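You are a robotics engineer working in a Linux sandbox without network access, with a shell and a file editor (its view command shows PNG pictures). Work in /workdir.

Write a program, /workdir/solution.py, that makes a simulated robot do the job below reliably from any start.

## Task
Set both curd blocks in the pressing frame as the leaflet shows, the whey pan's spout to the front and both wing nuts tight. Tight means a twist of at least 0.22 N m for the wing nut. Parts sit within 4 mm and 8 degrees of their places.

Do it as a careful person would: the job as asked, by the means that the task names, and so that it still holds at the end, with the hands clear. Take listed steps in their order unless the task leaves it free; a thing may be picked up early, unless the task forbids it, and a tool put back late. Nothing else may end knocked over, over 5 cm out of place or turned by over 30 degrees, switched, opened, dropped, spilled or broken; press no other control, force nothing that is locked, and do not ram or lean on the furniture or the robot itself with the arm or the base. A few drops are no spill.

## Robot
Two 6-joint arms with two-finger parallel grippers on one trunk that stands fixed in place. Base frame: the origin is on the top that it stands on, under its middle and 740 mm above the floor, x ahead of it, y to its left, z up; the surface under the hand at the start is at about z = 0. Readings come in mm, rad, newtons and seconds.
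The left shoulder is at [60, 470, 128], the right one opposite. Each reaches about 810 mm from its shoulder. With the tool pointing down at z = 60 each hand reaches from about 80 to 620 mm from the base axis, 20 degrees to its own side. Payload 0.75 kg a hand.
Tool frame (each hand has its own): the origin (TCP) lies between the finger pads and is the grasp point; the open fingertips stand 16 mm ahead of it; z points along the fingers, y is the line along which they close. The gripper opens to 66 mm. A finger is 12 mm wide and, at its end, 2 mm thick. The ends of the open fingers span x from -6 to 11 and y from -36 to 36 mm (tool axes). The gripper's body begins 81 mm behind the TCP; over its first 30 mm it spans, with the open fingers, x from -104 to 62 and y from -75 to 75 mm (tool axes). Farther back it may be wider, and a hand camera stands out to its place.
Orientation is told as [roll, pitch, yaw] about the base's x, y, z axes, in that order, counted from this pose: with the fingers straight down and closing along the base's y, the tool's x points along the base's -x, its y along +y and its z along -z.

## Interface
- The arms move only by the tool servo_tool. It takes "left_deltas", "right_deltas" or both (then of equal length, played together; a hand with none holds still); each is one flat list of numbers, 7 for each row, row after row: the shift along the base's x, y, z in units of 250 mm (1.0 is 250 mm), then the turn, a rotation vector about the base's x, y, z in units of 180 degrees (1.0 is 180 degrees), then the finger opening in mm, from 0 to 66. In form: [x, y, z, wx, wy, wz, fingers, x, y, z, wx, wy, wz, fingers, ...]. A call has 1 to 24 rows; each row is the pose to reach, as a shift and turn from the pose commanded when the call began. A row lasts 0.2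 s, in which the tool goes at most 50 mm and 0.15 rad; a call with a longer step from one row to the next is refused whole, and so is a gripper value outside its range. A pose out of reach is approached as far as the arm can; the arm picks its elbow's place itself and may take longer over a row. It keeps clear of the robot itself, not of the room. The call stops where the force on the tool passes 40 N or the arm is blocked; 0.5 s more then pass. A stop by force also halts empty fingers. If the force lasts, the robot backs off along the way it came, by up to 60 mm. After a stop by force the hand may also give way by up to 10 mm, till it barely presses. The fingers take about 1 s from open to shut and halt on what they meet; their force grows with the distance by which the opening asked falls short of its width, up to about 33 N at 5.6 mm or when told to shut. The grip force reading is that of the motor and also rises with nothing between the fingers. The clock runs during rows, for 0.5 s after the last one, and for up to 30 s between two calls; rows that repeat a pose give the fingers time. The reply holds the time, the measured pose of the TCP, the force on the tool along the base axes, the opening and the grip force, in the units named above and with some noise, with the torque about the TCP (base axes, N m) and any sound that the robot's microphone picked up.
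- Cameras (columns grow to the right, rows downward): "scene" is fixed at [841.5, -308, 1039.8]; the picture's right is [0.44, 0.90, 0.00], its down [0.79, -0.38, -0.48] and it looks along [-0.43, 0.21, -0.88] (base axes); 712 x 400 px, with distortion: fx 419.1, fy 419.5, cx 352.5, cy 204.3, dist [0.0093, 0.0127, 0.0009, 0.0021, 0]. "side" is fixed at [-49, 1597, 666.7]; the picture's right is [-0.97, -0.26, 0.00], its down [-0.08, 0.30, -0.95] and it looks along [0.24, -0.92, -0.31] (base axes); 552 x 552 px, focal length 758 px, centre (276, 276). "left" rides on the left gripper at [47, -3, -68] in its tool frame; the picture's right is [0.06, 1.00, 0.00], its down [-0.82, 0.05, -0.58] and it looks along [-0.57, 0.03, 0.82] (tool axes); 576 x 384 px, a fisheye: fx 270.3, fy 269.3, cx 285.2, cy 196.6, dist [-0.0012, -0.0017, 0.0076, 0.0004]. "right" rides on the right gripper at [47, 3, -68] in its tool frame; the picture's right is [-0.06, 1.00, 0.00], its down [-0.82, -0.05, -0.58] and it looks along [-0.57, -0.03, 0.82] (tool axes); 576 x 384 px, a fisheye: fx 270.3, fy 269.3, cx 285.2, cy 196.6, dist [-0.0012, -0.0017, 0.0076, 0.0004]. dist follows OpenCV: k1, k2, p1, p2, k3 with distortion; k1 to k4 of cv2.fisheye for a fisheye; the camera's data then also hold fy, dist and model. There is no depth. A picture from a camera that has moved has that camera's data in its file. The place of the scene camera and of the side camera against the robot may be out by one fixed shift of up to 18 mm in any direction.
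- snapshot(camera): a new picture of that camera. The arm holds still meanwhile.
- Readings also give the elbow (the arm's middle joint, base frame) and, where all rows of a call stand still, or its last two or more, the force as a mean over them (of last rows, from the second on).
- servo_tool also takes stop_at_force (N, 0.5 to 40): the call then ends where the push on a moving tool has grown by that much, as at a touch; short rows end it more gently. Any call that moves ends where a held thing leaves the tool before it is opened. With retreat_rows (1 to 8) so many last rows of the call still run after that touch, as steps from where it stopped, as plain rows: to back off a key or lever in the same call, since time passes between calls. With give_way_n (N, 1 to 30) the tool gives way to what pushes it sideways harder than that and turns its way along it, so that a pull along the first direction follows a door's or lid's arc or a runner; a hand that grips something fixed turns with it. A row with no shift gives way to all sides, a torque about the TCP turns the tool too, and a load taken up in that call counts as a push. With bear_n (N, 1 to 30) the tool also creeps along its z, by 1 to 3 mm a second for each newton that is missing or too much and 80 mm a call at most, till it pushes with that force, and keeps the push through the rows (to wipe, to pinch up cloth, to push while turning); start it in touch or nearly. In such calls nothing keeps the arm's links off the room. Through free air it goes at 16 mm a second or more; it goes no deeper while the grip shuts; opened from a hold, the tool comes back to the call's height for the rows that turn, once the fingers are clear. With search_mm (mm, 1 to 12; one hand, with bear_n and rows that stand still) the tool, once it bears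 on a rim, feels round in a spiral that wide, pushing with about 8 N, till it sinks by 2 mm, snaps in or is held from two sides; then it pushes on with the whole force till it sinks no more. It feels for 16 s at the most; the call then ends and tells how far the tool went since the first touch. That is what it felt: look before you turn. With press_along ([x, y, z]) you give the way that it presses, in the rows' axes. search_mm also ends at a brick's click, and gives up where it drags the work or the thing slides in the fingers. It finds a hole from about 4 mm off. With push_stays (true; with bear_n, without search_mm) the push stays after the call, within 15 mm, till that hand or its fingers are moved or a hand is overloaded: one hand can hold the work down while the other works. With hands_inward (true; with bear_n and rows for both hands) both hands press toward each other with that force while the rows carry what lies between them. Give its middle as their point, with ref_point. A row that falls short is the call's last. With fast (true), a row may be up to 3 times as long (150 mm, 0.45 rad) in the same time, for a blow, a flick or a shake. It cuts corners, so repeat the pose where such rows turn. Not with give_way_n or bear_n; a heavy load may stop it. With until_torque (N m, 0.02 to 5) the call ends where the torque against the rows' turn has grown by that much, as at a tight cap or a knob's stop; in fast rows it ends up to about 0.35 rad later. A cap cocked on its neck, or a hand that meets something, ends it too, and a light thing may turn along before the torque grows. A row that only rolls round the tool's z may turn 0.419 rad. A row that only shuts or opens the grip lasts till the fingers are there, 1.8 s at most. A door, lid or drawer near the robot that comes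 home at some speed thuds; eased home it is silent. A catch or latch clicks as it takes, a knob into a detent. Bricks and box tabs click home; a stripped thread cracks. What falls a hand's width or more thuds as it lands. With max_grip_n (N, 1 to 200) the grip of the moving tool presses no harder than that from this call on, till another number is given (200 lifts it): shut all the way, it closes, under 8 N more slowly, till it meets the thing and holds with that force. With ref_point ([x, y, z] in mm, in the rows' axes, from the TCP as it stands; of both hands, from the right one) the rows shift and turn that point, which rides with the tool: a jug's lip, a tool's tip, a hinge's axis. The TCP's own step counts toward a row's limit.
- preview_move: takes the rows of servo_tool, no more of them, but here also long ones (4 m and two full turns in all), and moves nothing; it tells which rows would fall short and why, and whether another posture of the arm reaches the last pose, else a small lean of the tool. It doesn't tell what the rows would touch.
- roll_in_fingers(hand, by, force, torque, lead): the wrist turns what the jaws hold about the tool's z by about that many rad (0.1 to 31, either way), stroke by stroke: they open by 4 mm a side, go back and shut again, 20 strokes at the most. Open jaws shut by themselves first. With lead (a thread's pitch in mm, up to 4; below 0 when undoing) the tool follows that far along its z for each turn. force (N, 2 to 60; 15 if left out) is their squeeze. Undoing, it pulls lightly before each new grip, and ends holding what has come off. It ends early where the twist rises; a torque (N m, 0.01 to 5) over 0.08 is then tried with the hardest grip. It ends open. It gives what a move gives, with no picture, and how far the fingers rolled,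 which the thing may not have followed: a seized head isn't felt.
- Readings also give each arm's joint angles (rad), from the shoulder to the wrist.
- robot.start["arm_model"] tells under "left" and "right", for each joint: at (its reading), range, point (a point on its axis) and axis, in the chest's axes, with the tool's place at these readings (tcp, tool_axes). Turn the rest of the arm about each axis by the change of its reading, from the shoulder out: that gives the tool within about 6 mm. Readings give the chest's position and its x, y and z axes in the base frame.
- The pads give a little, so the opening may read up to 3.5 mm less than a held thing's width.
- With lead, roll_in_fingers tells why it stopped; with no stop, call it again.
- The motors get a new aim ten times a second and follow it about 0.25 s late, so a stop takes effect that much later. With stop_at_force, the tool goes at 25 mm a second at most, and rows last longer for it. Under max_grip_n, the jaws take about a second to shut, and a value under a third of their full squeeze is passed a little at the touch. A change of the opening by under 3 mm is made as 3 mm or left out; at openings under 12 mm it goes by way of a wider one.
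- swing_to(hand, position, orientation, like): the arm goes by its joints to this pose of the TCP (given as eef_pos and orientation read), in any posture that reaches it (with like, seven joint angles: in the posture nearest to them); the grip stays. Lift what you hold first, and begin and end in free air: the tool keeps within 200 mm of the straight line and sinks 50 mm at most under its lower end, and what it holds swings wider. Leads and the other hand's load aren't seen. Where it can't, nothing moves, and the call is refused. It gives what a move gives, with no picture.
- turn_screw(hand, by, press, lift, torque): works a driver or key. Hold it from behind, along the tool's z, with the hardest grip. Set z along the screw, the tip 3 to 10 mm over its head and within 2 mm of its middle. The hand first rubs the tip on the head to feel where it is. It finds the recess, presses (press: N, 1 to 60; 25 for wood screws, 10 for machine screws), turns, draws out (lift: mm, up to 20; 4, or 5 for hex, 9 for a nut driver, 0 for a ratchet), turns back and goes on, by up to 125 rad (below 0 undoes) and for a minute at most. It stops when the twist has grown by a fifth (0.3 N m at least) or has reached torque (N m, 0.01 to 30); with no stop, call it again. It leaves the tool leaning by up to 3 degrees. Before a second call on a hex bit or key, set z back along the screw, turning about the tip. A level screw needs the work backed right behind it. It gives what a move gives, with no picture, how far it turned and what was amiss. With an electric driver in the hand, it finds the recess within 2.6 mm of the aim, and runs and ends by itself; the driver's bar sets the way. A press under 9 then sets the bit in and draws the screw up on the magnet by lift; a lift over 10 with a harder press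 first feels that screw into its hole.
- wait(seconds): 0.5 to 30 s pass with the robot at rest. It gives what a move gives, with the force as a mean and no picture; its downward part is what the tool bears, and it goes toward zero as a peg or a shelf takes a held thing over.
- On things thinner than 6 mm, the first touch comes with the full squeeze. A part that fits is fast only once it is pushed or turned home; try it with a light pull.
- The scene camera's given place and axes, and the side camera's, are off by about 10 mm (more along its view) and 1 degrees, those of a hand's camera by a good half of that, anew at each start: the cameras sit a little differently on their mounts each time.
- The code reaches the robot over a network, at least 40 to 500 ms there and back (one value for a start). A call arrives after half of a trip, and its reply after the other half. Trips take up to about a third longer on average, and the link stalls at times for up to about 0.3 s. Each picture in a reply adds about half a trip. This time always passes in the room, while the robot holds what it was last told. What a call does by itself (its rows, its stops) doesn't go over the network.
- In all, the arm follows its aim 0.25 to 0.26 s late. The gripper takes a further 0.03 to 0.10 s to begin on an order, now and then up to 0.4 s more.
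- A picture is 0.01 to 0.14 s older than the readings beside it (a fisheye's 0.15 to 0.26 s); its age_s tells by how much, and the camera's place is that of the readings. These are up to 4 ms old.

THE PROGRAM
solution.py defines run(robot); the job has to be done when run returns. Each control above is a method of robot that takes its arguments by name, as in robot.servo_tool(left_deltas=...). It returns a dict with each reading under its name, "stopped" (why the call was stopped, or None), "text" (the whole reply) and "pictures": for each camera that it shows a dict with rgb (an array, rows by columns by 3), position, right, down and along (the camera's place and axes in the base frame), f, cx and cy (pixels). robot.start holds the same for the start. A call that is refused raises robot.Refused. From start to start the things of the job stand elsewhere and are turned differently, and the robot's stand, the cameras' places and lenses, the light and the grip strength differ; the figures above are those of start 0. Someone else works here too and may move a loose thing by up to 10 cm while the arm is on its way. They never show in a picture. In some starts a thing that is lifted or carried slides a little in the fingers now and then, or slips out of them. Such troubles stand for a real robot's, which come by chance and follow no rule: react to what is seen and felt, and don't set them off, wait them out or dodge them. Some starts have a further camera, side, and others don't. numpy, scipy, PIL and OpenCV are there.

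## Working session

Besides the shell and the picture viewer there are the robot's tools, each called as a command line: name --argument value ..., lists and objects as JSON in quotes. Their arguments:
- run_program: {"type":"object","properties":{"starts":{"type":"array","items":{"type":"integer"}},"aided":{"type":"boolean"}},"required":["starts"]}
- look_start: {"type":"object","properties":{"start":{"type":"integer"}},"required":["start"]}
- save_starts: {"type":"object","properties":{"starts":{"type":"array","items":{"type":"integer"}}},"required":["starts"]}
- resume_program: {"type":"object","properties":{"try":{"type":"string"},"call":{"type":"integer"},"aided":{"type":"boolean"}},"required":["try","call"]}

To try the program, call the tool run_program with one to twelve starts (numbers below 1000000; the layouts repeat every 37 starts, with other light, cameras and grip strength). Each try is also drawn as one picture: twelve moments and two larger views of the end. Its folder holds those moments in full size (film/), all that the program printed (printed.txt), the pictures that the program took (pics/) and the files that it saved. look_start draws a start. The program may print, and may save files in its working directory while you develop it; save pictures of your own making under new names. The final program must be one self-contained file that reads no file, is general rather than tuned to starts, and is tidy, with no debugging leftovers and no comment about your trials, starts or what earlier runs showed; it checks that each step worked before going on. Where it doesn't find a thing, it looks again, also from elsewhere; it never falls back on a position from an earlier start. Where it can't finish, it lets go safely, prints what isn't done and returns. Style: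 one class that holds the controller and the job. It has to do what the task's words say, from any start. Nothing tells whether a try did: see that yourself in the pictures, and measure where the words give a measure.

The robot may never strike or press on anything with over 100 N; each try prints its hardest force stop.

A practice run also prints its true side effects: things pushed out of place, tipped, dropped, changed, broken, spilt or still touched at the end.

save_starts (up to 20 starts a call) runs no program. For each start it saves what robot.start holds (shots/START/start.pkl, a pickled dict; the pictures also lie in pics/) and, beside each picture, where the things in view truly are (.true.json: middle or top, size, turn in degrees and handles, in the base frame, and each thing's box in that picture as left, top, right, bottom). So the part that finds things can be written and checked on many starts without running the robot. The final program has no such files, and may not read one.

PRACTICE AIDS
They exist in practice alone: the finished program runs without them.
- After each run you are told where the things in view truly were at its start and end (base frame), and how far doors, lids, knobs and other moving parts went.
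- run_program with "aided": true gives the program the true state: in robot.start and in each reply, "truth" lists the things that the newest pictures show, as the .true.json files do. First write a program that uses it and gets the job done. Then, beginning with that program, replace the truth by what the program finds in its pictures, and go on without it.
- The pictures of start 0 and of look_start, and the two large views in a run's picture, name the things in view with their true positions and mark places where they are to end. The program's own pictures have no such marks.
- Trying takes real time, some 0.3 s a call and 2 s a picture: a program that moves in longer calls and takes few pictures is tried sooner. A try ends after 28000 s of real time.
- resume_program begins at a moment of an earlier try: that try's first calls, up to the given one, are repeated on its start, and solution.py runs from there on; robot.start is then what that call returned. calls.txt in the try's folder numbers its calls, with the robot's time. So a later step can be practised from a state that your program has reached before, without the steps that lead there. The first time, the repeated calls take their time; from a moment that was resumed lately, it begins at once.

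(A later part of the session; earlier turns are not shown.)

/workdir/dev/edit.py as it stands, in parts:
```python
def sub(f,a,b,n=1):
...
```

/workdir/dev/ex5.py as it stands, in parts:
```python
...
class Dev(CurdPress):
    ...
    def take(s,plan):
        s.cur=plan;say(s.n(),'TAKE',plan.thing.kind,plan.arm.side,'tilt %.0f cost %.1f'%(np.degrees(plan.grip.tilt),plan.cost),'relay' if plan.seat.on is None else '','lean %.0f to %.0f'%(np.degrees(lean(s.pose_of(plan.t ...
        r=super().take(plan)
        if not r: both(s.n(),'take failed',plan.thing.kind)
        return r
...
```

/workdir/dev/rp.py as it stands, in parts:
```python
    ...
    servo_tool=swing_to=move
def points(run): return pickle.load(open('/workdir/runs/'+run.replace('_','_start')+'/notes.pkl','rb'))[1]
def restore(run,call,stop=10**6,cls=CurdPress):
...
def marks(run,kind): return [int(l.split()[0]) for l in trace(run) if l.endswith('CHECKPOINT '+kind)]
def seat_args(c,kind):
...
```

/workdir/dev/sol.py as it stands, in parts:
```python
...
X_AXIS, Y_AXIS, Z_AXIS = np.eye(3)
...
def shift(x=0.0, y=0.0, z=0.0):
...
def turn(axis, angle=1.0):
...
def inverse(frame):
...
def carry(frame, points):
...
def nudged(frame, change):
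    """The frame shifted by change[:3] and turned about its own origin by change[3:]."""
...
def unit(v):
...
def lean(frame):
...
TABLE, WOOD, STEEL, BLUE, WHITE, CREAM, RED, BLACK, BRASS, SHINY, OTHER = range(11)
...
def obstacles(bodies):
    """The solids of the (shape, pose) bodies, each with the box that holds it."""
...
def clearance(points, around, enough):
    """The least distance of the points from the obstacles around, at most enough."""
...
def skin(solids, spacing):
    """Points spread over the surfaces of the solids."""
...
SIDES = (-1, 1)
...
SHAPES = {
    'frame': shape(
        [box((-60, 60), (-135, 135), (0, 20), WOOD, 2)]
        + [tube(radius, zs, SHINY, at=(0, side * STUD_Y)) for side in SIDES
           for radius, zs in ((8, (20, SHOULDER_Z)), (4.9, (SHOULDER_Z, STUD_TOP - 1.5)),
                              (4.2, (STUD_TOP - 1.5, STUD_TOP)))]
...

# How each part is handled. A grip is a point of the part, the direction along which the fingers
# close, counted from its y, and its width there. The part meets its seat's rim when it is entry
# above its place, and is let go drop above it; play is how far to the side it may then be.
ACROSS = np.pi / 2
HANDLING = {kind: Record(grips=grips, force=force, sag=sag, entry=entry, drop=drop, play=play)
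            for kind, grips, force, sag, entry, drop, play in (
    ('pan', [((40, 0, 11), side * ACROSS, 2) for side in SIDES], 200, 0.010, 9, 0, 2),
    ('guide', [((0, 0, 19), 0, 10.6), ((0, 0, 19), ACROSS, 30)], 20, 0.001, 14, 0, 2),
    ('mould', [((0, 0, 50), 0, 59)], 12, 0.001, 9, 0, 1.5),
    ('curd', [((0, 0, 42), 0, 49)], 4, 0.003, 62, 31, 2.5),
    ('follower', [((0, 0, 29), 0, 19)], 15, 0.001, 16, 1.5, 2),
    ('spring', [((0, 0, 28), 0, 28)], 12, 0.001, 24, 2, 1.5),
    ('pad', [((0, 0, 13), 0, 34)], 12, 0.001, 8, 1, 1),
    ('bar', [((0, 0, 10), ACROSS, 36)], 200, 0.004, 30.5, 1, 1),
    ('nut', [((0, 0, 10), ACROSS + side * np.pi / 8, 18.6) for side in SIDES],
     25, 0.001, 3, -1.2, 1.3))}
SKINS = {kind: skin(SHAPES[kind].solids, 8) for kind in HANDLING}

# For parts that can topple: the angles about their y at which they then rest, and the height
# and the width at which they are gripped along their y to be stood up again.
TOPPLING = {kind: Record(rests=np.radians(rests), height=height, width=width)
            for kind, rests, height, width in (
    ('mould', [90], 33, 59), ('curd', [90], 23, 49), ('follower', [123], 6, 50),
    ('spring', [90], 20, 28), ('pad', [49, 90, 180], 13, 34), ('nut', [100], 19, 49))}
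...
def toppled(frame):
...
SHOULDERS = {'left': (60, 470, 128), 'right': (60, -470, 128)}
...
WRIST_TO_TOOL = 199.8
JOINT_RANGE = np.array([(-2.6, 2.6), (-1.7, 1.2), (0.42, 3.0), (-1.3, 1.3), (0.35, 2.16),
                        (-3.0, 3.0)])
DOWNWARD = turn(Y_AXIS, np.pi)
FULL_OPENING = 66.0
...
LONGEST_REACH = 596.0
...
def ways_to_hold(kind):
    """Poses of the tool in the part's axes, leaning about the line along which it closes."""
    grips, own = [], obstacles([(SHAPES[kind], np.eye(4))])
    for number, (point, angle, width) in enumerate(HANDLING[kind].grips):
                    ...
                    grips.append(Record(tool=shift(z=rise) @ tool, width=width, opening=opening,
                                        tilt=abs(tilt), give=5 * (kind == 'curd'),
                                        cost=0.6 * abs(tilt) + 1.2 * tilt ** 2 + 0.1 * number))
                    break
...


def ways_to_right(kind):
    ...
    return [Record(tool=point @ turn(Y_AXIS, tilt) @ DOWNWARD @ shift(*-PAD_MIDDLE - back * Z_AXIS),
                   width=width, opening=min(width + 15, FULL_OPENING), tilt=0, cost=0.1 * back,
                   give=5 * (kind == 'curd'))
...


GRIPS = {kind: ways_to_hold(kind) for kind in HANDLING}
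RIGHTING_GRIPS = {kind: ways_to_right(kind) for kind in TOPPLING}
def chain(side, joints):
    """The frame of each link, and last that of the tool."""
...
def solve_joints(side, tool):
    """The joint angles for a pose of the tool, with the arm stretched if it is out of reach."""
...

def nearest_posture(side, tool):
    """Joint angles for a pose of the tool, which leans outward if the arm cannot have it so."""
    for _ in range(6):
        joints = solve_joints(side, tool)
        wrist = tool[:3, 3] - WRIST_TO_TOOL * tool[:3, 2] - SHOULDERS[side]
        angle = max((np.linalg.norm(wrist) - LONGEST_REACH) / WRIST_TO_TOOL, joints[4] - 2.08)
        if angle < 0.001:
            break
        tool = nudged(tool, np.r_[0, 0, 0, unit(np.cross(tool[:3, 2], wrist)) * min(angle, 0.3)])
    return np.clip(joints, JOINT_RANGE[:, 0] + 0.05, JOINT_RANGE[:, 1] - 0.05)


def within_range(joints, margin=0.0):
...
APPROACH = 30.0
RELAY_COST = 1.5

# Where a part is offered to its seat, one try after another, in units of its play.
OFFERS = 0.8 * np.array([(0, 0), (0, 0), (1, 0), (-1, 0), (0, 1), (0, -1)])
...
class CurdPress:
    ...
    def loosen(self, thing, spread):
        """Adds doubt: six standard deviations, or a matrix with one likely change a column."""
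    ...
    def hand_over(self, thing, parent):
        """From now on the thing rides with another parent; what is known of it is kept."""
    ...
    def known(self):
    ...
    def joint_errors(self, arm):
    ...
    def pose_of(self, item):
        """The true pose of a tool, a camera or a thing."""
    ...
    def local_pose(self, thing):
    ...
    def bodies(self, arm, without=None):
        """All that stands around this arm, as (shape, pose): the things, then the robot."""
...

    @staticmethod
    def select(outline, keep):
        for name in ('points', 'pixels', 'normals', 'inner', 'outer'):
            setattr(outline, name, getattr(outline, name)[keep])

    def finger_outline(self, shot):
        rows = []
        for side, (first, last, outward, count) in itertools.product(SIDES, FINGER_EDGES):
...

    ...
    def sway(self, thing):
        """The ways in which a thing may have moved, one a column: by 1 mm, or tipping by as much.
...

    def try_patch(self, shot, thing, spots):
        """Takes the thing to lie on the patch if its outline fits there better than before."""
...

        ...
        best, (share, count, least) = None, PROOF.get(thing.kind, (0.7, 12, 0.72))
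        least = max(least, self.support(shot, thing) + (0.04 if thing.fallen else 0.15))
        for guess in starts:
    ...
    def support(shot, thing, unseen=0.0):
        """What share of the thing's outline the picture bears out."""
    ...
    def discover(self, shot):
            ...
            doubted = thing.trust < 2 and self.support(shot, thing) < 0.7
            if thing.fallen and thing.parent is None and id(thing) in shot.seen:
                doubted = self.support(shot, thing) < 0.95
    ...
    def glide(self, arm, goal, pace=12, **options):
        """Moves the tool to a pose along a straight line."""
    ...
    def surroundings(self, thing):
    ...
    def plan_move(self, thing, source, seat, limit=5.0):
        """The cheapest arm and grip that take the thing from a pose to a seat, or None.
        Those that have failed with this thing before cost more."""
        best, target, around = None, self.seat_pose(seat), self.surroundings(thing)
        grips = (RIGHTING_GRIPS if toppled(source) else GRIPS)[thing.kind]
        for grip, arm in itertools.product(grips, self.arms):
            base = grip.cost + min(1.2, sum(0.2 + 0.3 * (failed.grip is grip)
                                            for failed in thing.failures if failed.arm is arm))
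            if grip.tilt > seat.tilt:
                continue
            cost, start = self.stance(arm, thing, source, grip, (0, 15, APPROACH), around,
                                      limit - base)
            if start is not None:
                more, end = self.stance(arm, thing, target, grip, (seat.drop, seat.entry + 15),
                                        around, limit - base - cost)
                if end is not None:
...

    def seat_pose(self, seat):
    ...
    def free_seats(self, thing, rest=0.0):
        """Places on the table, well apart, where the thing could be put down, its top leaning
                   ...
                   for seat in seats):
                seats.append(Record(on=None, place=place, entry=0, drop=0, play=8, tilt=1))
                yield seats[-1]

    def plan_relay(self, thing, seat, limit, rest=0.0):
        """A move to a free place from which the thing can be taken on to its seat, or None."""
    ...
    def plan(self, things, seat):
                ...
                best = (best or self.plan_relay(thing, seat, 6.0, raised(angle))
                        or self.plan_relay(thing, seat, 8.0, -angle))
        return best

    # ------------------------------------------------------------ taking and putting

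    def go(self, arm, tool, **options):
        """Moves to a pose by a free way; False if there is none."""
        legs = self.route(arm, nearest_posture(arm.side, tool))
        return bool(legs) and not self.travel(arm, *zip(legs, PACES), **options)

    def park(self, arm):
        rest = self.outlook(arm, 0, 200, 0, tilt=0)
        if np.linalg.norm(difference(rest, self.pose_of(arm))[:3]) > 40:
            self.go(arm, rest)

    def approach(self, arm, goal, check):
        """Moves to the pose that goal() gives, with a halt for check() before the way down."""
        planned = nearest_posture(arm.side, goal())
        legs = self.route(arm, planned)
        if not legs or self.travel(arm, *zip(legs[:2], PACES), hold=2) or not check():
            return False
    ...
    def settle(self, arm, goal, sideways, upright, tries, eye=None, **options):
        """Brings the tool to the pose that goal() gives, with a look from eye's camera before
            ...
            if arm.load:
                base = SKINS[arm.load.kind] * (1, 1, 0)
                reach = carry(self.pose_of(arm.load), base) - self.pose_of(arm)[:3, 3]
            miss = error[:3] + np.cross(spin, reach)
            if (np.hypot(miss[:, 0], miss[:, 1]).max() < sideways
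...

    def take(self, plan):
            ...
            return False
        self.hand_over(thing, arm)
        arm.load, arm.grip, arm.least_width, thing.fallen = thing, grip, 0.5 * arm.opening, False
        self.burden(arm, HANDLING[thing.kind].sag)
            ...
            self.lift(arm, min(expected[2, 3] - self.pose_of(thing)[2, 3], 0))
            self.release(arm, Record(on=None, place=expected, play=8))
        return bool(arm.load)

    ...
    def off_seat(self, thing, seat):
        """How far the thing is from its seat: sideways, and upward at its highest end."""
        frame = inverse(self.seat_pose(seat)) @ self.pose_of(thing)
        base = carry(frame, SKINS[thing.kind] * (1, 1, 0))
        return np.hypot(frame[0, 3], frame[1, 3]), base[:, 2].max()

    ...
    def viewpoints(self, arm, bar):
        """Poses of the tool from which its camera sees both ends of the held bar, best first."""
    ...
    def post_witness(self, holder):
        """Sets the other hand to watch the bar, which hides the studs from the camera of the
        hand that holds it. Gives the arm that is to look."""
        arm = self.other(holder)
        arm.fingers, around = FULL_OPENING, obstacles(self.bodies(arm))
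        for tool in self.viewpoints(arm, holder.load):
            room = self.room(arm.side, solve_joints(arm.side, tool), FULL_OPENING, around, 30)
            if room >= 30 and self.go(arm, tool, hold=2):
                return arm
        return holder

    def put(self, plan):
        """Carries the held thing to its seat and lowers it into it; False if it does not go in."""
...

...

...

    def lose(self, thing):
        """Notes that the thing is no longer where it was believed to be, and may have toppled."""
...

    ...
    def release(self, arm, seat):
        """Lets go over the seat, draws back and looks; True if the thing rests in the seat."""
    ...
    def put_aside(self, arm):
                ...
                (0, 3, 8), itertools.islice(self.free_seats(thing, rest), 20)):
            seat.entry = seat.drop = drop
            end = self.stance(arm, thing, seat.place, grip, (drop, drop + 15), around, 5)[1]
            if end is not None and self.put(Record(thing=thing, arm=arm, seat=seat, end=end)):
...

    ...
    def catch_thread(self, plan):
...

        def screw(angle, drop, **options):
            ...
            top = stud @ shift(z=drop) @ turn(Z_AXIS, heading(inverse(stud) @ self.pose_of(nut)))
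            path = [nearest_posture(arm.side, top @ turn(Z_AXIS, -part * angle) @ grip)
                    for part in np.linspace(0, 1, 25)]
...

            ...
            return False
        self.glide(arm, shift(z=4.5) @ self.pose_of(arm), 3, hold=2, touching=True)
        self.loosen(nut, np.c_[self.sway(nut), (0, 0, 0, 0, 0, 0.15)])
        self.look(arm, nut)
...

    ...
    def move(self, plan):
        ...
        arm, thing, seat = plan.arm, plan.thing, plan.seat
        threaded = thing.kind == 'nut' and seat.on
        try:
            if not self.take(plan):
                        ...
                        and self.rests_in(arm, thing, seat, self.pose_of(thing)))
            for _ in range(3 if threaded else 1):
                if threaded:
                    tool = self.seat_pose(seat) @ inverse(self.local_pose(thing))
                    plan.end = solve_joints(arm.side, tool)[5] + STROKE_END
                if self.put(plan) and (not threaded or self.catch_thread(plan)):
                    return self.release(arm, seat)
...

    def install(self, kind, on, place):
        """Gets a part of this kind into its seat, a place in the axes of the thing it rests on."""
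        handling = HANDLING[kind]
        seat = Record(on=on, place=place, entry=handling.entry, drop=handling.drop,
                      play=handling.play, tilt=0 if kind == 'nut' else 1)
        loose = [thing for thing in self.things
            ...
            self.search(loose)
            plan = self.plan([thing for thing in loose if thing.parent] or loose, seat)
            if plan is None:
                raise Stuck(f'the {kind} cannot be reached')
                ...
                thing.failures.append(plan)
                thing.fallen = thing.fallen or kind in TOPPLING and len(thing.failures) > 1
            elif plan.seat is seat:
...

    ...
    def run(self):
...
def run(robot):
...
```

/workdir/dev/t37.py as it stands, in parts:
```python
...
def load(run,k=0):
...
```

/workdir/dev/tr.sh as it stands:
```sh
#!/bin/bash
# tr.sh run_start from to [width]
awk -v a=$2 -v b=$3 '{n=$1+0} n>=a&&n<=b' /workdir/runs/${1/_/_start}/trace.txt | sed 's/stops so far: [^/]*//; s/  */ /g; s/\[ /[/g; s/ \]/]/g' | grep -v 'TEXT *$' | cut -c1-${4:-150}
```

```bash
cd /workdir/dev; ./tr.sh 030_35 40 86 140 | sed 's/|.*//' | grep glide; python look.py 030_35 41 45 47 61 65 76 82 110 132 cols=3
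```

```text
 42 glide err [0. 0.4 -2.] [0.3 0.1 -0.] F [-8.3 10.3 -1.4] w 2.4 
 44 glide err [1.2 -0.8 4.5] [-0.3 -0.3 -0.1] F [-3.9 8.1 -1.8] w 2.4 
 46 glide err [1.4 -1. 3.3] [-0.3 -0.4 -0.2] F [-2.1 4.2 3.2] w 2.4 
 48 glide err [1.1 1. -2.] [-0. -0.1 -0.2] F [-8. 9.9 -1.6] w 2.4 
 50 glide err [0.6 0.5 -2.1] [-0.2 -0.3 -0.4] F [-6.4 10.2 -3.] w 2.4 
 52 glide err [0.6 0.8 -2.5] [0.3 -0.1 -0.4] F [-6.5 10. -3.6] w 2.4 
 54 glide err [0.6 0.5 -1.8] [0.1 -0.1 -0.4] F [-7.2 9.9 -3.4] w 2.4 
 56 glide err [0.5 0.2 -1.5] [0.1 -0.1 -0.] F [-7.3 10.1 -3.1] w 2.4 
 58 glide err [0.9 -0.3 8.] [-0.4 -0.5 -0.2] F [0.9 -1.7 -3.6] w 2.4 
 60 glide err [0.9 -0.7 3.6] [-0.2 -0.3 -0.] F [-3.6 7.7 6.2] w 2.4 
 62 glide err [0.1 -0.5 -0.1] [0. -0.2 -0.3] F [-5.8 7.4 -2.5] w 2.4 
 64 glide err [1.5 -1.6 7.3] [-0.6 -0.5 -0.] F [8.4 -11. -1.4] w 2.4 
 66 glide err [1.5 -0.5 6.6] [-1.4 -0.8 0.1] F [6.8 -6.5 9.9] w 2.4 
 73 glide err [-0.6 -0.1 -0.8] [-0.1 0.1 -0.1] F [0.4 -3. 1.1] w 2.4 
 75 glide err [0.4 -1. 2.6] [-0.3 -0. -0.1] F [0.9 -0.6 2.5] w 2.4 
 77 glide err [2. -2.4 5.2] [-0.7 -0.2 0.1] F [-1.2 6.1 0.8] w 2.4 
 79 glide err [1.3 -1. 0.1] [-0.1 0.2 0.2] F [3.4 -9.4 -1.] w 2.4 
 81 glide err [1.1 -0.1 2.6] [-0.2 0.1 0.2] F [-0.9 3.1 6.2] w 2.4 
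 83 glide err [1.3 -0.3 2.4] [-0.3 -0.2 0.3] F [-1.6 8.9 3.6] w 2.4 
 85 glide err [-0.3 -0.8 1.] [-0.2 -0.1 0.3] F [-3.1 7.8 -1.1] w 2.4 
```

View /workdir/tmp/look.png

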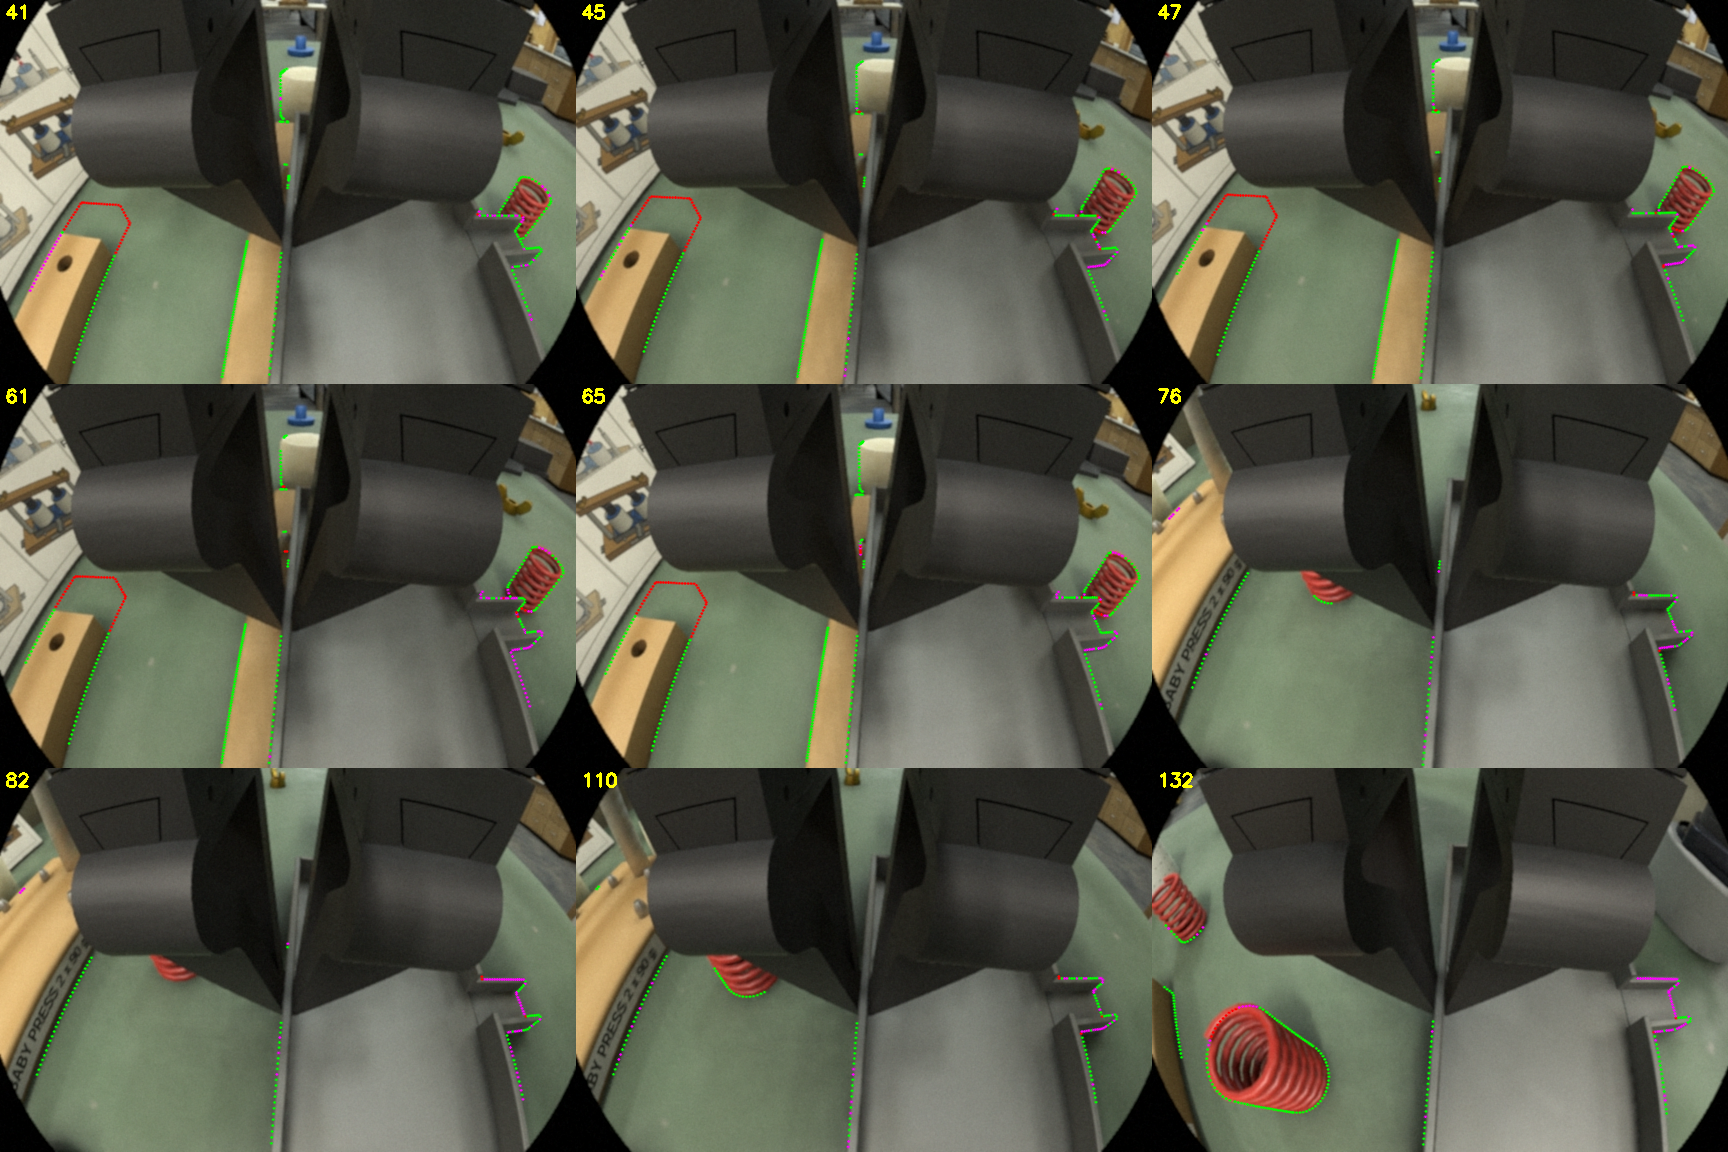

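```bash
cd /workdir/dev; export OPENBLAS_NUM_THREADS=1; rm -rf ../tmp/src_v4; cp -r ../src ../tmp/src_v4; cat edit.py; cat t43.py; cat viz.py | head -30
```

```text
def sub(f,a,b,n=1):
    f=f if f.startswith('/') else '/workdir/src/'+f+('' if f.endswith('.py') else '.py')
    s=open(f).read();assert s.count(a)>=1,(f,a);open(f,'w').write(s.replace(a,b) if n==0 else s.replace(a,b,n))
# replay installs: python t43.py run kind [index]
from rp import *
class C(CurdPress):
    def look(s,arm,watched=None,elsewhere=None):
        sh=super().look(arm,watched,elsewhere);w=watched or s.w;txt=''
        if w:
            txt='%s %.2f'%(w.kind,s.support(sh,w))
            if arm.load: d=difference(s.local_pose(w),inverse(arm.grip.tool));txt+=' inhand %s %s'%(-d[:3].round(1),-np.degrees(d[3:]).round(1))
        print(s.robot.i,txt,'|',' '.join('%s%.0f'%(o.item.kind[:2],o.support*100) for o in sh.seen.values()));return sh
    def take(s,plan): s.w=plan.thing;return super().take(plan)
run,kind=sys.argv[1:3];k=int(sys.argv[3]) if len(sys.argv)>3 else 0
n=marks(run,kind)[k];c=restore(run,n,n+int(sys.argv[4]) if len(sys.argv)>4 else n+26,C);c.w=None
try: c.install(kind,*seat_args(c,kind));print('installed')
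except Stop: pass
from sol import *
import pickle,time
np.set_printoptions(precision=2,suppress=True,linewidth=190)
KIND={'whey pan':'pan','mould guide':'guide','baby mould':'mould','curd block':'curd','mould follower':'follower','press spring':'spring','spring pad':'pad','pressing bar':'bar','wing nut':'nut','leaflet':'leaflet'}
def save(n,im): cv2.imwrite('/workdir/tmp/'+n+'.png',np.ascontiguousarray(im[:,:,::-1]) if im.ndim==3 else im)
def tile(ims,cols):
    ims=list(ims)
    while len(ims)%cols: ims.append(ims[0]*0)
    return np.vstack([np.hstack(ims[r:r+cols]) for r in range(0,len(ims),cols)])
PAL=np.array([(0,110,0),(220,160,80),(130,130,130),(0,0,255),(255,255,255),(255,255,120),(255,0,0),(60,0,60),(255,120,0),(0,0,0),(0,0,0)],np.float32)
def classes(shot): return np.clip(np.einsum('khw,kc->hwc',shot.likely/shot.likely.sum(0),PAL),0,255).astype(np.uint8)
def draw(c,shot,outlines=None,sc=1,base=None,flip=True):
    im=(shot.lens['rgb'] if base is None else base).copy()
    m=cv2.resize(shot.open.astype(np.uint8),im.shape[1::-1],interpolation=cv2.INTER_NEAREST);im[(m==0),0]=np.minimum(im[m==0,0].astype(int)+35,255)
    if sc!=1: im=cv2.resize(im,None,fx=sc,fy=sc,interpolation=cv2.INTER_CUBIC)
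    outlines=list(shot.seen.values()) if outlines is None else outlines;T=[]
    for o in outlines:
        if o.item.kind!='arm' and o.item.base is None: continue
        px=c.linearise(shot,o)[0];miss=((px-o.found)*o.normals).sum(1)
        for u,w,d in zip(px,o.score,miss): cv2.circle(im,tuple(int(x) for x in((u+.5)*sc-.5)*8),7,(255,0,0) if w<.25 else (0,255,0) if abs(d)<1 else (255,0,255),-1,cv2.LINE_AA,3)
        T.append((px.mean(0)*sc,'%s %.2f'%(o.item.kind[:2],o.support)))
    H,W=im.shape[:2]
    if flip: im=np.ascontiguousarray(im[::-1,::-1])
    for u,t in T: cv2.putText(im,t,(int(W-u[0])+10,int(H-u[1])-10) if flip else (int(u[0]),int(u[1])),0,.4,(255,255,0),1)
    return im
def errors(c,truth):
    out=[]
    for t in c.known():
        T=c.pose_of(t);m=carry(T,t.shape.middle);tr=[np.array(x['centre']) for x in truth if KIND.get(x['name'])==t.kind]
        e=min((m-x for x in tr),key=np.linalg.norm) if tr else m
```

```bash
cd /workdir/dev; export OPENBLAS_NUM_THREADS=1; cat > t52.py <<'E'
# first seat check of each install of a kind, replayed: python t52.py kind runs...
from rp import *
import multiprocessing as mp
kind=sys.argv[1]
class Done(Exception): pass
class C(CurdPress):
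    def look(s,arm,watched=None,elsewhere=None):
        s.shot=super().look(arm,watched,elsewhere);return s.shot
    def rests_in(s,arm,thing,seat,left):
        r=super().rests_in(arm,thing,seat,left)
        if seat.on is None: return r
        T=inverse(s.seat_pose(seat))@s.pose_of(thing)
        raise Done('%s%.2f/%.1f/%.1f'%('' if r else '!',s.support(s.shot,thing),np.hypot(*T[:2,3]),T[2,3]))
def one(run):
    out=[]
    for n in marks(run,kind):
        c=restore(run,n,n+70,C)
        try: c.install(kind,*seat_args(c,kind))
        except Done as d: out.append(str(d))
        except Exception as e: out.append('?'+type(e).__name__)
    return run[4:]+':'+','.join(out)
runs=[d.split('/')[-1].replace('start','') for p in sys.argv[2:] for d in sorted(glob.glob('/workdir/runs/'+p+'*'))]
with mp.Pool(2) as P: print('  '.join(P.map(one,runs,1)))
E
python build.py; time python t52.py follower 030 023
python - <<'E'
from edit import sub
sub('2_models',"    by_hue = (pair[0] < STEEL) & (pair[1] == STEEL)\n","    by_hue = (pair[0] < STEEL) & (pair[1] == STEEL) | (pair[0] == BLUE) & (pair[1] == WHITE)\n")
E
python build.py; python t52.py follower 030 023
```

```text
24:!0.87/2.3/5.3,!0.89/3.0/8.0  26:0.88/2.1/0.0,?KeyError  27:0.85/0.7/0.1,0.78/0.9/0.0  28:0.87/0.5/0.1,0.85/0.7/0.1  29:0.66/2.5/0.1,0.56/0.6/0.1  30:0.69/2.8/0.1,0.71/0.6/0.1  32:0.71/1.6/0.1,!0.83/0.7/10.4  33:0.81/0.5/0.1,!0.86/1.0/5.8  34:0.70/0.8/0.1,0.74/0.7/0.1  35:0.75/0.9/0.1,0.90/0.4/0.2  36:  56:0.64/0.6/0.1,0.77/0.8/0.1  11:0.71/1.0/0.2,!0.01/376.7/-0.7  12:0.70/1.2/0.1,0.64/2.0/0.1  13:0.81/1.0/0.1,0.89/0.4/0.1  15:?KeyError,0.95/0.7/0.1  16:0.75/1.8/0.1,0.85/1.7/0.2  18:0.67/0.9/0.1,0.87/1.1/0.1  19:0.68/1.3/0.1,!0.93/1.3/6.8  20:  21:0.90/0.9/0.0,0.88/1.2/0.0  22:0.85/1.2/0.2,0.77/1.3/-0.0  23:0.78/0.8/0.1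,0.91/0.5/0.0  25:0.85/1.8/0.0,0.78/0.3/0.1
24:0.84/0.7/0.1,0.88/0.9/0.1  26:0.97/2.8/0.0,?KeyError  27:?KeyError,0.93/0.7/0.1  28:0.85/0.5/0.1,1.00/1.0/0.1  29:?Stop,1.00/0.9/-0.0  30:?KeyError,0.83/0.8/0.1  32:0.81/1.4/0.1,0.98/2.0/0.0  33:0.89/0.6/0.1,?KeyError  34:0.89/0.5/0.1,0.97/1.3/-0.0  35:?Stop,0.96/1.4/0.1  36:  56:0.77/1.0/0.0,0.86/0.5/0.1  11:!1.00/446.0/-72.9,0.98/1.6/0.1  12:0.70/1.1/0.1,0.84/1.8/-0.0  13:0.90/0.8/0.1,0.81/0.5/0.0  15:1.00/0.6/0.0,0.95/0.6/0.1  16:0.86/1.4/0.2,0.98/1.0/-0.0  18:1.00/0.7/0.1,0.96/1.8/0.1  19:0.83/1.8/0.1,0.95/0.8/0.0  20:  21:1.00/1.2/-0.0,0.99/1.8/0.0  22:0.86/1.1/0.1,0.84/2.6/0.1  23:0.71/1.0/0.1,0.97/0.8/-0.1  25:0.85/2.4/0.1,?Stop
real	1m18.379s
user	2m20.702s
sys	0m2.379s
```

```bash
cd /workdir/dev; export OPENBLAS_NUM_THREADS=1; python - <<'E'
from edit import sub
# handling table
sub('2_models','''# How each part is handled. A grip is a point of the part, the direction along which the fingers
# close, counted from its y, and its width there. The part meets its seat's rim when it is entry
# above its place, and is let go drop above it; play is how far to the side it may then be.
ACROSS = np.pi / 2
HANDLING = {kind: Record(grips=grips, force=force, sag=sag, entry=entry, drop=drop, play=play)
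            for kind, grips, force, sag, entry, drop, play in (
    ('pan', [((40, 0, 11), side * ACROSS, 2) for side in SIDES], 200, 0.010, 9, 0, 2),
    ('guide', [((0, 0, 19), 0, 10.6), ((0, 0, 19), ACROSS, 30)], 20, 0.001, 14, 0, 2),
    ('mould', [((0, 0, 50), 0, 59)], 12, 0.001, 9, 0, 1.5),
    ('curd', [((0, 0, 42), 0, 49)], 4, 0.003, 62, 31, 2.5),
    ('follower', [((0, 0, 29), 0, 19)], 15, 0.001, 16, 1.5, 2),
    ('spring', [((0, 0, 28), 0, 28)], 12, 0.001, 24, 2, 1.5),
    ('pad', [((0, 0, 13), 0, 34)], 12, 0.001, 8, 1, 1),
    ('bar', [((0, 0, 10), ACROSS, 36)], 200, 0.004, 30.5, 1, 1),
    ('nut', [((0, 0, 10), ACROSS + side * np.pi / 8, 18.6) for side in SIDES],
     25, 0.001, 3, -1.2, 1.3))}
SKINS = {kind: skin(SHAPES[kind].solids, 8) for kind in HANDLING}
''','''# How each part is handled. A grip is a point of the part, the direction along which the fingers
# close, counted from its y, and its width there. Rims are the heights over its place at which the
# part may catch on its way down, with so much play to the side. It is let go at the height drop.
ACROSS = np.pi / 2
HANDLING = {kind: Record(grips=grips, force=force, sag=sag, rims=rims, drop=drop, play=play)
            for kind, grips, force, sag, rims, drop, play in (
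    ('pan', [((40, 0, 11), side * ACROSS, 2) for side in SIDES], 200, 0.010, [9], 0, 2),
    ('guide', [((0, 0, 19), 0, 10.6), ((0, 0, 19), ACROSS, 30)], 20, 0.001, [14], 0, 2),
    ('mould', [((0, 0, 50), 0, 59)], 12, 0.001, [9], 0, 1.5),
    ('curd', [((0, 0, 42), 0, 49)], 4, 0.003, [62], 31, 2.5),
    ('follower', [((0, 0, 29), 0, 19)], 15, 0.001, [16], 1.5, 2),
    ('spring', [((0, 0, 28), 0, 28)], 12, 0.001, [24], 2, 1.5),
    ('pad', [((0, 0, 13), 0, 34)], 12, 0.001, [8], 1, 1),
    ('bar', [((0, 0, 10), ACROSS, 36)], 200, 0.004, [30.5, 19], 1, 1),
    ('nut', [((0, 0, 10), ACROSS + side * np.pi / 8, 18.6) for side in SIDES]
     + [((0, 17, 17), side * ACROSS, 4.8) for side in SIDES], 25, 0.001, [3], -1.2, 1.3))}
SKINS = {kind: skin(SHAPES[kind].solids, 8) for kind in HANDLING}
SOLES = {kind: points[points[:, 2] < points[:, 2].min() + 2] * (1, 1, 0)
         for kind, points in SKINS.items()}
''')
sub('2_models','''                                        tilt=abs(tilt), give=5 * (kind == 'curd'),
''','''                                        axial=not (tilt or point[1]), give=5 * (kind == 'curd'),
''')
sub('2_models','''width=width, opening=min(width + 15, FULL_OPENING), tilt=0, cost=0.1 * back,''','''width=width, opening=min(width + 15, FULL_OPENING), cost=0.1 * back,''')
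sub('2_models','''def nearest_posture(side, tool):
    """Joint angles for a pose of the tool, which leans outward if the arm cannot have it so."""
    for _ in range(6):
        joints = solve_joints(side, tool)
        wrist = tool[:3, 3] - WRIST_TO_TOOL * tool[:3, 2] - SHOULDERS[side]
        angle = max((np.linalg.norm(wrist) - LONGEST_REACH) / WRIST_TO_TOOL, joints[4] - 2.08)
        if angle < 0.001:
            break
        tool = nudged(tool, np.r_[0, 0, 0, unit(np.cross(tool[:3, 2], wrist)) * min(angle, 0.3)])
    return np.clip(joints, JOINT_RANGE[:, 0] + 0.05, JOINT_RANGE[:, 1] - 0.05)
''','''def reachable(side, frame, grip=np.eye(4)):
    """The frame, leaning outward if the arm cannot otherwise have its tool at this grip on it."""
    for _ in range(6):
        tool = frame @ grip
        wrist = tool[:3, 3] - WRIST_TO_TOOL * tool[:3, 2] - SHOULDERS[side]
        angle = max((np.linalg.norm(wrist) - LONGEST_REACH) / WRIST_TO_TOOL,
                    solve_joints(side, tool)[4] - 2.08)
        if angle < 0.001:
            break
        frame = nudged(frame, np.r_[0, 0, 0, unit(np.cross(tool[:3, 2], wrist)) * min(angle, 0.3)])
    return frame


def nearest_posture(side, frame, grip=np.eye(4)):
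    joints = solve_joints(side, reachable(side, frame, grip) @ grip)
    return np.clip(joints, JOINT_RANGE[:, 0] + 0.05, JOINT_RANGE[:, 1] - 0.05)
''')
# sight: the bar
sub('3_sight','''        least = max(least, self.support(shot, thing) + (0.04 if thing.fallen else 0.15))''','''        least = max(least, self.support(shot, thing) + (0.04 if self.ambiguous(thing) else 0.15))''')
sub('3_sight','''            if thing.fallen and thing.parent is None and id(thing) in shot.seen:''','''            if self.ambiguous(thing) and thing.parent is None and id(thing) in shot.seen:''')
sub('3_sight','''    def try_patch(self, shot, thing, spots):''','''    @staticmethod
    def ambiguous(thing):
        """Whether a wrong pose may fit the thing nearly as well as the right one: it may have
        toppled, or most of its outline runs along its length."""
        return thing.fallen or thing.kind == 'bar'

    def try_patch(self, shot, thing, spots):''')
sub('3_sight','''RELAY_COST = 1.5
''','''RELAY_COST, LEAN_COST = 1.5, 25.0
''')
# planning
sub('5_plan','''        best, target, around = None, self.seat_pose(seat), self.surroundings(thing)
        grips = (RIGHTING_GRIPS if toppled(source) else GRIPS)[thing.kind]
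        for grip, arm in itertools.product(grips, self.arms):
            base = grip.cost + min(1.2, sum(0.2 + 0.3 * (failed.grip is grip)
                                            for failed in thing.failures if failed.arm is arm))
            if grip.tilt > seat.tilt:
                continue
''','''        best, around, hover = None, self.surroundings(thing), seat.rims[0] + 15
        grips = (RIGHTING_GRIPS if toppled(source) else GRIPS)[thing.kind]
        for grip, arm in itertools.product(grips, self.arms):
            base = grip.cost + min(1.2, sum(0.2 + 0.3 * (failed.grip is grip)
                                            for failed in thing.failures if failed.arm is arm))
            target = self.seat_pose(seat)
            if seat.threaded:
                grip_at_worst = shift(z=6) @ grip.tool
                target = shift(z=-hover) @ reachable(arm.side, shift(z=hover) @ target, grip_at_worst)
                base += LEAN_COST * lean(target) if grip.axial else np.inf
''')
sub('5_plan','''(seat.drop, seat.entry + 15),
                                        around, limit - base - cost)''','''(seat.drop, hover), around,
                                        limit - base - cost)''')
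sub('5_plan','''seats.append(Record(on=None, place=place, entry=0, drop=0, play=8, tilt=1))''','''seats.append(Record(on=None, place=place, rims=[0], drop=0, play=8, threaded=False))''')
sub('5_plan','''                        or self.plan_relay(thing, seat, 8.0, -angle))
        return best
''','''                        or self.plan_relay(thing, seat, 8.0, -angle))
        return best

    def plan_clearing(self, things, seat):
        """A move that takes away the loose thing that crowds the things or the seat most."""
        def gap(other, frame):
            poses = [self.pose_of(thing) for thing in things if thing is not other]
            busy = obstacles([(things[0].shape, at) for at in poses + [self.seat_pose(seat)]])
            return clearance(carry(frame, SKINS[other.kind]), busy, 100)

        loose = [(gap(other, self.pose_of(other)), other) for other in self.known()
                 if other.kind in HANDLING and other.parent is None]
        for distance, other in sorted(loose, key=lambda entry: entry[0]):
            for stop in itertools.islice(self.free_seats(other), 30 * (distance < 80)):
                plan = gap(other, stop.place) > 90 and self.plan_move(
                    other, self.pose_of(other), stop)
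                if plan:
                    return plan
        return None
''')
# skills
sub('6_skills','''                base = SKINS[arm.load.kind] * (1, 1, 0)
                reach = carry(self.pose_of(arm.load), base) - self.pose_of(arm)[:3, 3]
''','''                reach = (carry(self.pose_of(arm.load), SOLES[arm.load.kind])
                         - self.pose_of(arm)[:3, 3])
''')
sub('6_skills','''        base = carry(frame, SKINS[thing.kind] * (1, 1, 0))
        return np.hypot(frame[0, 3], frame[1, 3]), base[:, 2].max()''','''        return np.hypot(frame[0, 3], frame[1, 3]), carry(frame, SOLES[thing.kind])[:, 2].max()''')
sub('6_skills','''        self.hand_over(thing, arm)
''','''        origin = Record(on=thing.parent, place=self.local_pose(thing), play=8)
        self.hand_over(thing, arm)
''')
sub('6_skills','''self.release(arm, Record(on=None, place=expected, play=8))''','''self.release(arm, origin)''')
sub('6_skills','''        arm = self.other(holder)
        arm.fingers, around = FULL_OPENING, obstacles(self.bodies(arm))
        for tool in self.viewpoints(arm, holder.load):
            room = self.room(arm.side, solve_joints(arm.side, tool), FULL_OPENING, around, 30)
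            if room >= 30 and self.go(arm, tool, hold=2):
                return arm
''','''        arm, bar = self.other(holder), holder.load
        arm.fingers, around = FULL_OPENING, obstacles(self.bodies(arm))
        for tool in self.viewpoints(arm, bar):
            room = self.room(arm.side, solve_joints(arm.side, tool), FULL_OPENING, around, 30)
            if room >= 30 and self.go(arm, tool, hold=2):
                self.loosen(bar, np.r_[8 * self.local_pose(bar)[:3, 1], 0, 0, 0][:, None])
                return arm
''')
s=open('/workdir/src/6_skills.py').read()
a=s.index('    def put(self, plan):');b=s.index('    def lose(self, thing):')
s=s[:a]+'''    def holding_pose(self, plan, height, share=0.25):
        """The pose of the tool that holds the thing so high over the place that it is offered to.
        A nut may lean a little for the arm to reach it."""
        seat, grip = plan.seat, inverse(self.local_pose(plan.thing))
        frame = (shift(*seat.play * plan.aside, height) @ self.target(seat, share)
                 @ turn(Z_AXIS, plan.end))
        return (reachable(plan.arm.side, frame, grip) if seat.threaded else frame) @ grip

    def in_reach(self, plan):
        tool = self.holding_pose(plan, plan.seat.rims[0])
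        return within_range(solve_joints(plan.arm.side, tool) - self.joint_errors(plan.arm))

    def pass_rim(self, plan, rim, eye):
        """Lines the held thing up over a rim and lowers it, in one place after another; True
        once it is past the rim."""
        arm, thing, seat = plan.arm, plan.thing, plan.seat
        for plan.aside in plan.aside + OFFERS:
            if not self.in_reach(plan):
                break
            self.glide(arm, self.holding_pose(plan, rim + 4.5), 6, hold=2,
                       touching=rim < seat.rims[0])
            self.settle(arm, lambda: self.holding_pose(plan, rim + 4), 0.45 * seat.play + 0.1,
                        2.5, 6, eye, touching=rim < seat.rims[0])
            for _ in range(2):
                self.glide(arm, self.holding_pose(plan, max(rim - 6, seat.drop)), 4, hold=2,
                           touching=True)
                self.look(eye, thing)
                if self.off_seat(thing, seat)[1] < max(rim - 2.5, seat.drop + 2.8, seat.play):
                    return True
        return False

    def put(self, plan):
        """Carries the held thing to its seat and lowers it into it; False if it does not go in."""
        arm, thing, seat = plan.arm, plan.thing, plan.seat

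        def still_fits():
            self.loosen(thing, 0.5 * self.sway(thing))
            self.look(arm, thing)
            return self.in_reach(plan)

        plan.aside = np.zeros(2)
        if not self.approach(arm, lambda: self.holding_pose(plan, seat.rims[0] + 15), still_fits):
            return False
        eye = self.post_witness(arm) if thing.kind == 'bar' and seat.on else arm
        self.look(eye, thing)
        if not all(self.pass_rim(plan, rim, eye) for rim in seat.rims):
            return False
        if seat.drop < seat.rims[-1] - 6:
            self.settle(arm, lambda: self.holding_pose(plan, seat.drop, 0.6), 1.2, 1.5, 3,
                        touching=True)
        return True

'''+s[b:]
open('/workdir/src/6_skills.py','w').write(s)
sub('6_skills','''            seat.entry = seat.drop = drop
''','''            seat.rims, seat.drop = [drop], drop
''')
sub('7_nuts','''            path = [nearest_posture(arm.side, top @ turn(Z_AXIS, -part * angle) @ grip)''','''            path = [nearest_posture(arm.side, top @ turn(Z_AXIS, -part * angle), grip)''')
sub('7_nuts','''        self.glide(arm, shift(z=4.5) @ self.pose_of(arm), 3, hold=2, touching=True)
''','''        pulled = nearest_posture(arm.side, shift(z=4.5) @ self.pose_of(nut),
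                                 inverse(self.local_pose(nut)))
        self.glide(arm, chain(arm.side, pulled)[6], 3, hold=2, touching=True)
''')
sub('8_job','''        threaded = thing.kind == 'nut' and seat.on
''','')
sub('8_job','''range(3 if threaded else 1):
                if threaded:''','''range(3 if seat.threaded else 1):
                if seat.threaded:''')
sub('8_job','(not threaded or self','(not seat.threaded or self')
sub('8_job','''entry=handling.entry, drop=handling.drop,
                      play=handling.play, tilt=0 if kind == 'nut' else 1)''','''rims=handling.rims, drop=handling.drop,
                      play=handling.play, threaded=kind == 'nut')''')
sub('8_job','''            plan = self.plan([thing for thing in loose if thing.parent] or loose, seat)
''','''            wanted = [thing for thing in loose if thing.parent] or loose
            plan = self.plan(wanted, seat) or self.plan_clearing(wanted, seat)
''')
sub('8_job','''thing.fallen or kind in TOPPLING and len(thing.failures) > 1''','''thing.fallen or thing.kind in TOPPLING and len(thing.failures) > 1''')
sub('/workdir/dev/ex5.py',"(np.degrees(plan.grip.tilt),plan.cost)","(np.degrees(lean(plan.grip.tool@DOWNWARD)),plan.cost)")
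E
python build.py; grep -n "entry\b\|\.tilt" sol.py | head; python t52.py mould 030
```

```text
1142:            starts += [guess for _, guess in sorted(ranking, key=lambda entry: -entry[0])[:3]]
1437:        for _, place in sorted(places, key=lambda entry: entry[0]):
1486:        for distance, other in sorted(loose, key=lambda entry: entry[0]):
24:?Stop,0.96/1.1/0.2  26:!0.15/10.9/-0.0,0.77/1.6/0.2  27:0.82/0.9/0.2,0.90/1.6/-0.0  28:?Stop,0.89/0.6/0.2  29:0.60/1.0/0.4,0.64/1.5/0.3  30:0.74/1.6/0.1,0.92/1.5/0.2  32:!0.86/96.5/0.5,0.85/0.4/0.3  33:0.82/1.4/0.3,0.81/1.1/0.1  34:?Stop,0.91/0.3/0.2  35:0.76/0.7/0.2,0.78/1.0/0.2  36:  56:0.88/0.6/0.3,0.92/0.4/0.1
```

```bash
cd /workdir/dev; export OPENBLAS_NUM_THREADS=1; python - <<'E'
from edit import sub
sub('5_plan','''                grip_at_worst = shift(z=6) @ grip.tool
                target = shift(z=-hover) @ reachable(arm.side, shift(z=hover) @ target, grip_at_worst)
''','''                target = shift(z=-hover) @ reachable(arm.side, shift(z=hover) @ target, grip.tool)
''')
sub('5_plan','''        loose = [(gap(other, self.pose_of(other)), other) for other in self.known()
                 if other.kind in HANDLING and other.parent is None]
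        for distance, other in sorted(loose, key=lambda entry: entry[0]):
            for stop in itertools.islice(self.free_seats(other), 30 * (distance < 80)):
''','''        near = [other for other in self.known() if other.kind in HANDLING
                and other.parent is None and gap(other, self.pose_of(other)) < 80]
        for other in sorted(near, key=lambda other: gap(other, self.pose_of(other))):
            for stop in itertools.islice(self.free_seats(other), 30):
''')
sub('6_skills','''        for plan.aside in plan.aside + OFFERS:
            if not self.in_reach(plan):
''','''        for aside in plan.aside + OFFERS:
            plan.aside = aside
            if not self.in_reach(plan):
''')
E
python build.py; ls ../shots | head -50 | tr '\n' ' '; ls ../shots/0 ../shots/0/pics; python -c "
import json;d=json.load(open('/workdir/shots/34/pics/000_scene.true.json'));print(type(d));print(json.dumps(d)[:900]);print([t['name'] for t in (d if isinstance(d,list) else d['things'])])"; grep -l "plan_move\|\.plan(" t*.py
```

```text
0 1 10 11 12 13 14 15 16 17 18 19 2 20 21 22 23 24 25 26 27 28 29 3 30 31 32 33 34 35 36 4 5 6 7 8 9 ../shots/0:
pics
start.pkl

../shots/0/pics:
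000_left.json
000_left.png
000_left.true.json
000_right.json
000_right.png
000_right.true.json
000_scene.json
000_scene.png
000_scene.true.json
000_side.json
000_side.png
000_side.true.json
<class 'dict'>
{"time_s": 0.0, "things": [{"name": "whey pan", "centre": [257.0, 147.0, 9.0], "size": [178.0, 116.0, 18.0], "yaw": -70.0, "tilt": 0, "foot_top_z": [0.0, 18.0], "box": [281, 147, 345, 196]}, {"name": "mould guide", "centre": [418.0, 237.0, 15.0], "size": [170.0, 74.0, 30.0], "yaw": 96.0, "tilt": 0, "foot_top_z": [0.0, 30.0], "box": [318, 117, 335, 136]}, {"name": "baby mould", "centre": [471.0, -110.0, 33.0], "size": [59.0, 59.0, 66.0], "yaw": 22.0, "tilt": 0, "foot_top_z": [0.0, 66.0], "box": [410, 180, 434, 210]}, {"name": "curd block", "centre": [458.0, -260.0, 23.0], "size": [49.0, 49.0, 46.0], "yaw": -35.0, "tilt": 0, "foot_top_z": [0.0, 46.0], "box": [442, 227, 464, 250]}, {"name": "mould follower", "centre": [268.0, -26.0, 18.0], "size": [50.0, 50.0, 36.0], "yaw": -25.0, "tilt": 0, "foot_top_z": [0.0, 36.0], "box": [337, 206, 354, 223]}, {"name": "press spring", "centre": [369.0, 
['whey pan', 'mould guide', 'baby mould', 'curd block', 'mould follower', 'press spring', 'spring pad', 'baby mould', 'curd block', 'mould follower', 'press spring', 'spring pad', 'pressing bar', 'wing nut', 'wing nut', 'leaflet']
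t16.py
t23.py
t37.py
```

```bash
cd /workdir/dev; cat t37.py; echo; cat t23.py | head -50; ls *.pkl *.json 2>/dev/null
```

```text
from viz import *
import glob,sys
def load(run,k=0):
    notes,pts=pickle.load(open('/workdir/runs/'+run.replace('_','_start')+'/notes.pkl','rb'))
    c=CurdPress.__new__(CurdPress);c.__dict__.update(pickle.loads(pts[sorted(pts)[k]]));c.robot=None
    for t in c.things: t.shape=SHAPES[t.kind];t.failures=[];t.fallen=False
    return c
if __name__=='__main__':
  rng=np.random.default_rng(0)
  for run in sys.argv[1:]:
    c=load(run);out=[]
    for t in c.things:
        if t.kind in TOPPLING:
            r=rng.choice(TOPPLING[t.kind].rests);old=t.base,c.state[t.block].copy();P=c.pose_of(t)
            c.state[t.block]=0;t.base=shift(*P[:2,3])@turn(Z_AXIS,rng.uniform(-3,3))@resting(t.kind,r)
            seat=Record(on=c.frame,place=shift(0,48,80),entry=10,drop=0,play=2,tilt=1);t0=time.time();p=c.plan([t],seat)
            if p: src=c.pose_of(t)@turn(Z_AXIS,p.start)@p.grip.tool;dst=p.seat.place@turn(Z_AXIS,p.end)@p.grip.tool
            out.append('%s%.0f:'%(t.kind[:2],np.degrees(r))+('>%.0f c%.1f t%.0f/%.0f %.0fs'%(np.degrees(lean(p.seat.place)),p.cost,180-np.degrees(lean(src)),180-np.degrees(lean(dst)),time.time()-t0) if p else 'NONE %.0fs %s'%(time.time()-t0,P[:2,3].round())))
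            if p and abs(lean(p.seat.place)-r)<.05:
                t.base=p.seat.place;p=c.plan([t],seat)
                if p: src=c.pose_of(t)@turn(Z_AXIS,p.start)@p.grip.tool;dst=p.seat.place@turn(Z_AXIS,p.end)@p.grip.tool
                out[-1]+=' THEN >%.0f c%.1f t%.0f/%.0f'%(np.degrees(lean(p.seat.place)),p.cost,180-np.degrees(lean(src)),180-np.degrees(lean(dst))) if p else ' THEN NONE'
            t.base,c.state[t.block]=old
    print(run,' | '.join(out),flush=True)

from viz import *
import glob,sol,sys
def restore(run,n):
    notes,pts=pickle.load(open(glob.glob('/workdir/runs/'+run+'*/notes.pkl')[0],'rb'))
    c=CurdPress.__new__(CurdPress);c.__dict__.update(pickle.loads(pts[n]));c.robot=None
    for t in c.things: t.shape=SHAPES[t.kind]
    return c
def setarm(a,q): a.reading=chain(a.side,q)[6];a.joints=q
if __name__=='__main__':
    c=restore('015',445);bar=[t for t in c.things if t.kind=='bar'][0]
    seat=Record(on=c.frame,place=shift(z=136),entry=31,drop=1,play=1)
    p=c.plan([bar],seat);print(p.arm.side,p.cost,np.degrees(np.pi-lean(p.grip.tool)),p.seat is seat)
    T=shift(z=46)@c.seat_pose(seat)@turn(Z_AXIS,p.end)@p.grip.tool;setarm(p.arm,solve_joints(p.arm.side,T)-c.joint_errors(p.arm));print(p.arm.joints)
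    c.admit(bar,inverse(p.grip.tool),p.arm,np.zeros(6));p.arm.load=bar;p.arm.opening=36
    c.go=lambda arm,tool,**k: print(tool,solve_joints(arm.side,tool))
    t=time.time();print(c.post_witness(p.arm).side,time.time()-t)
```

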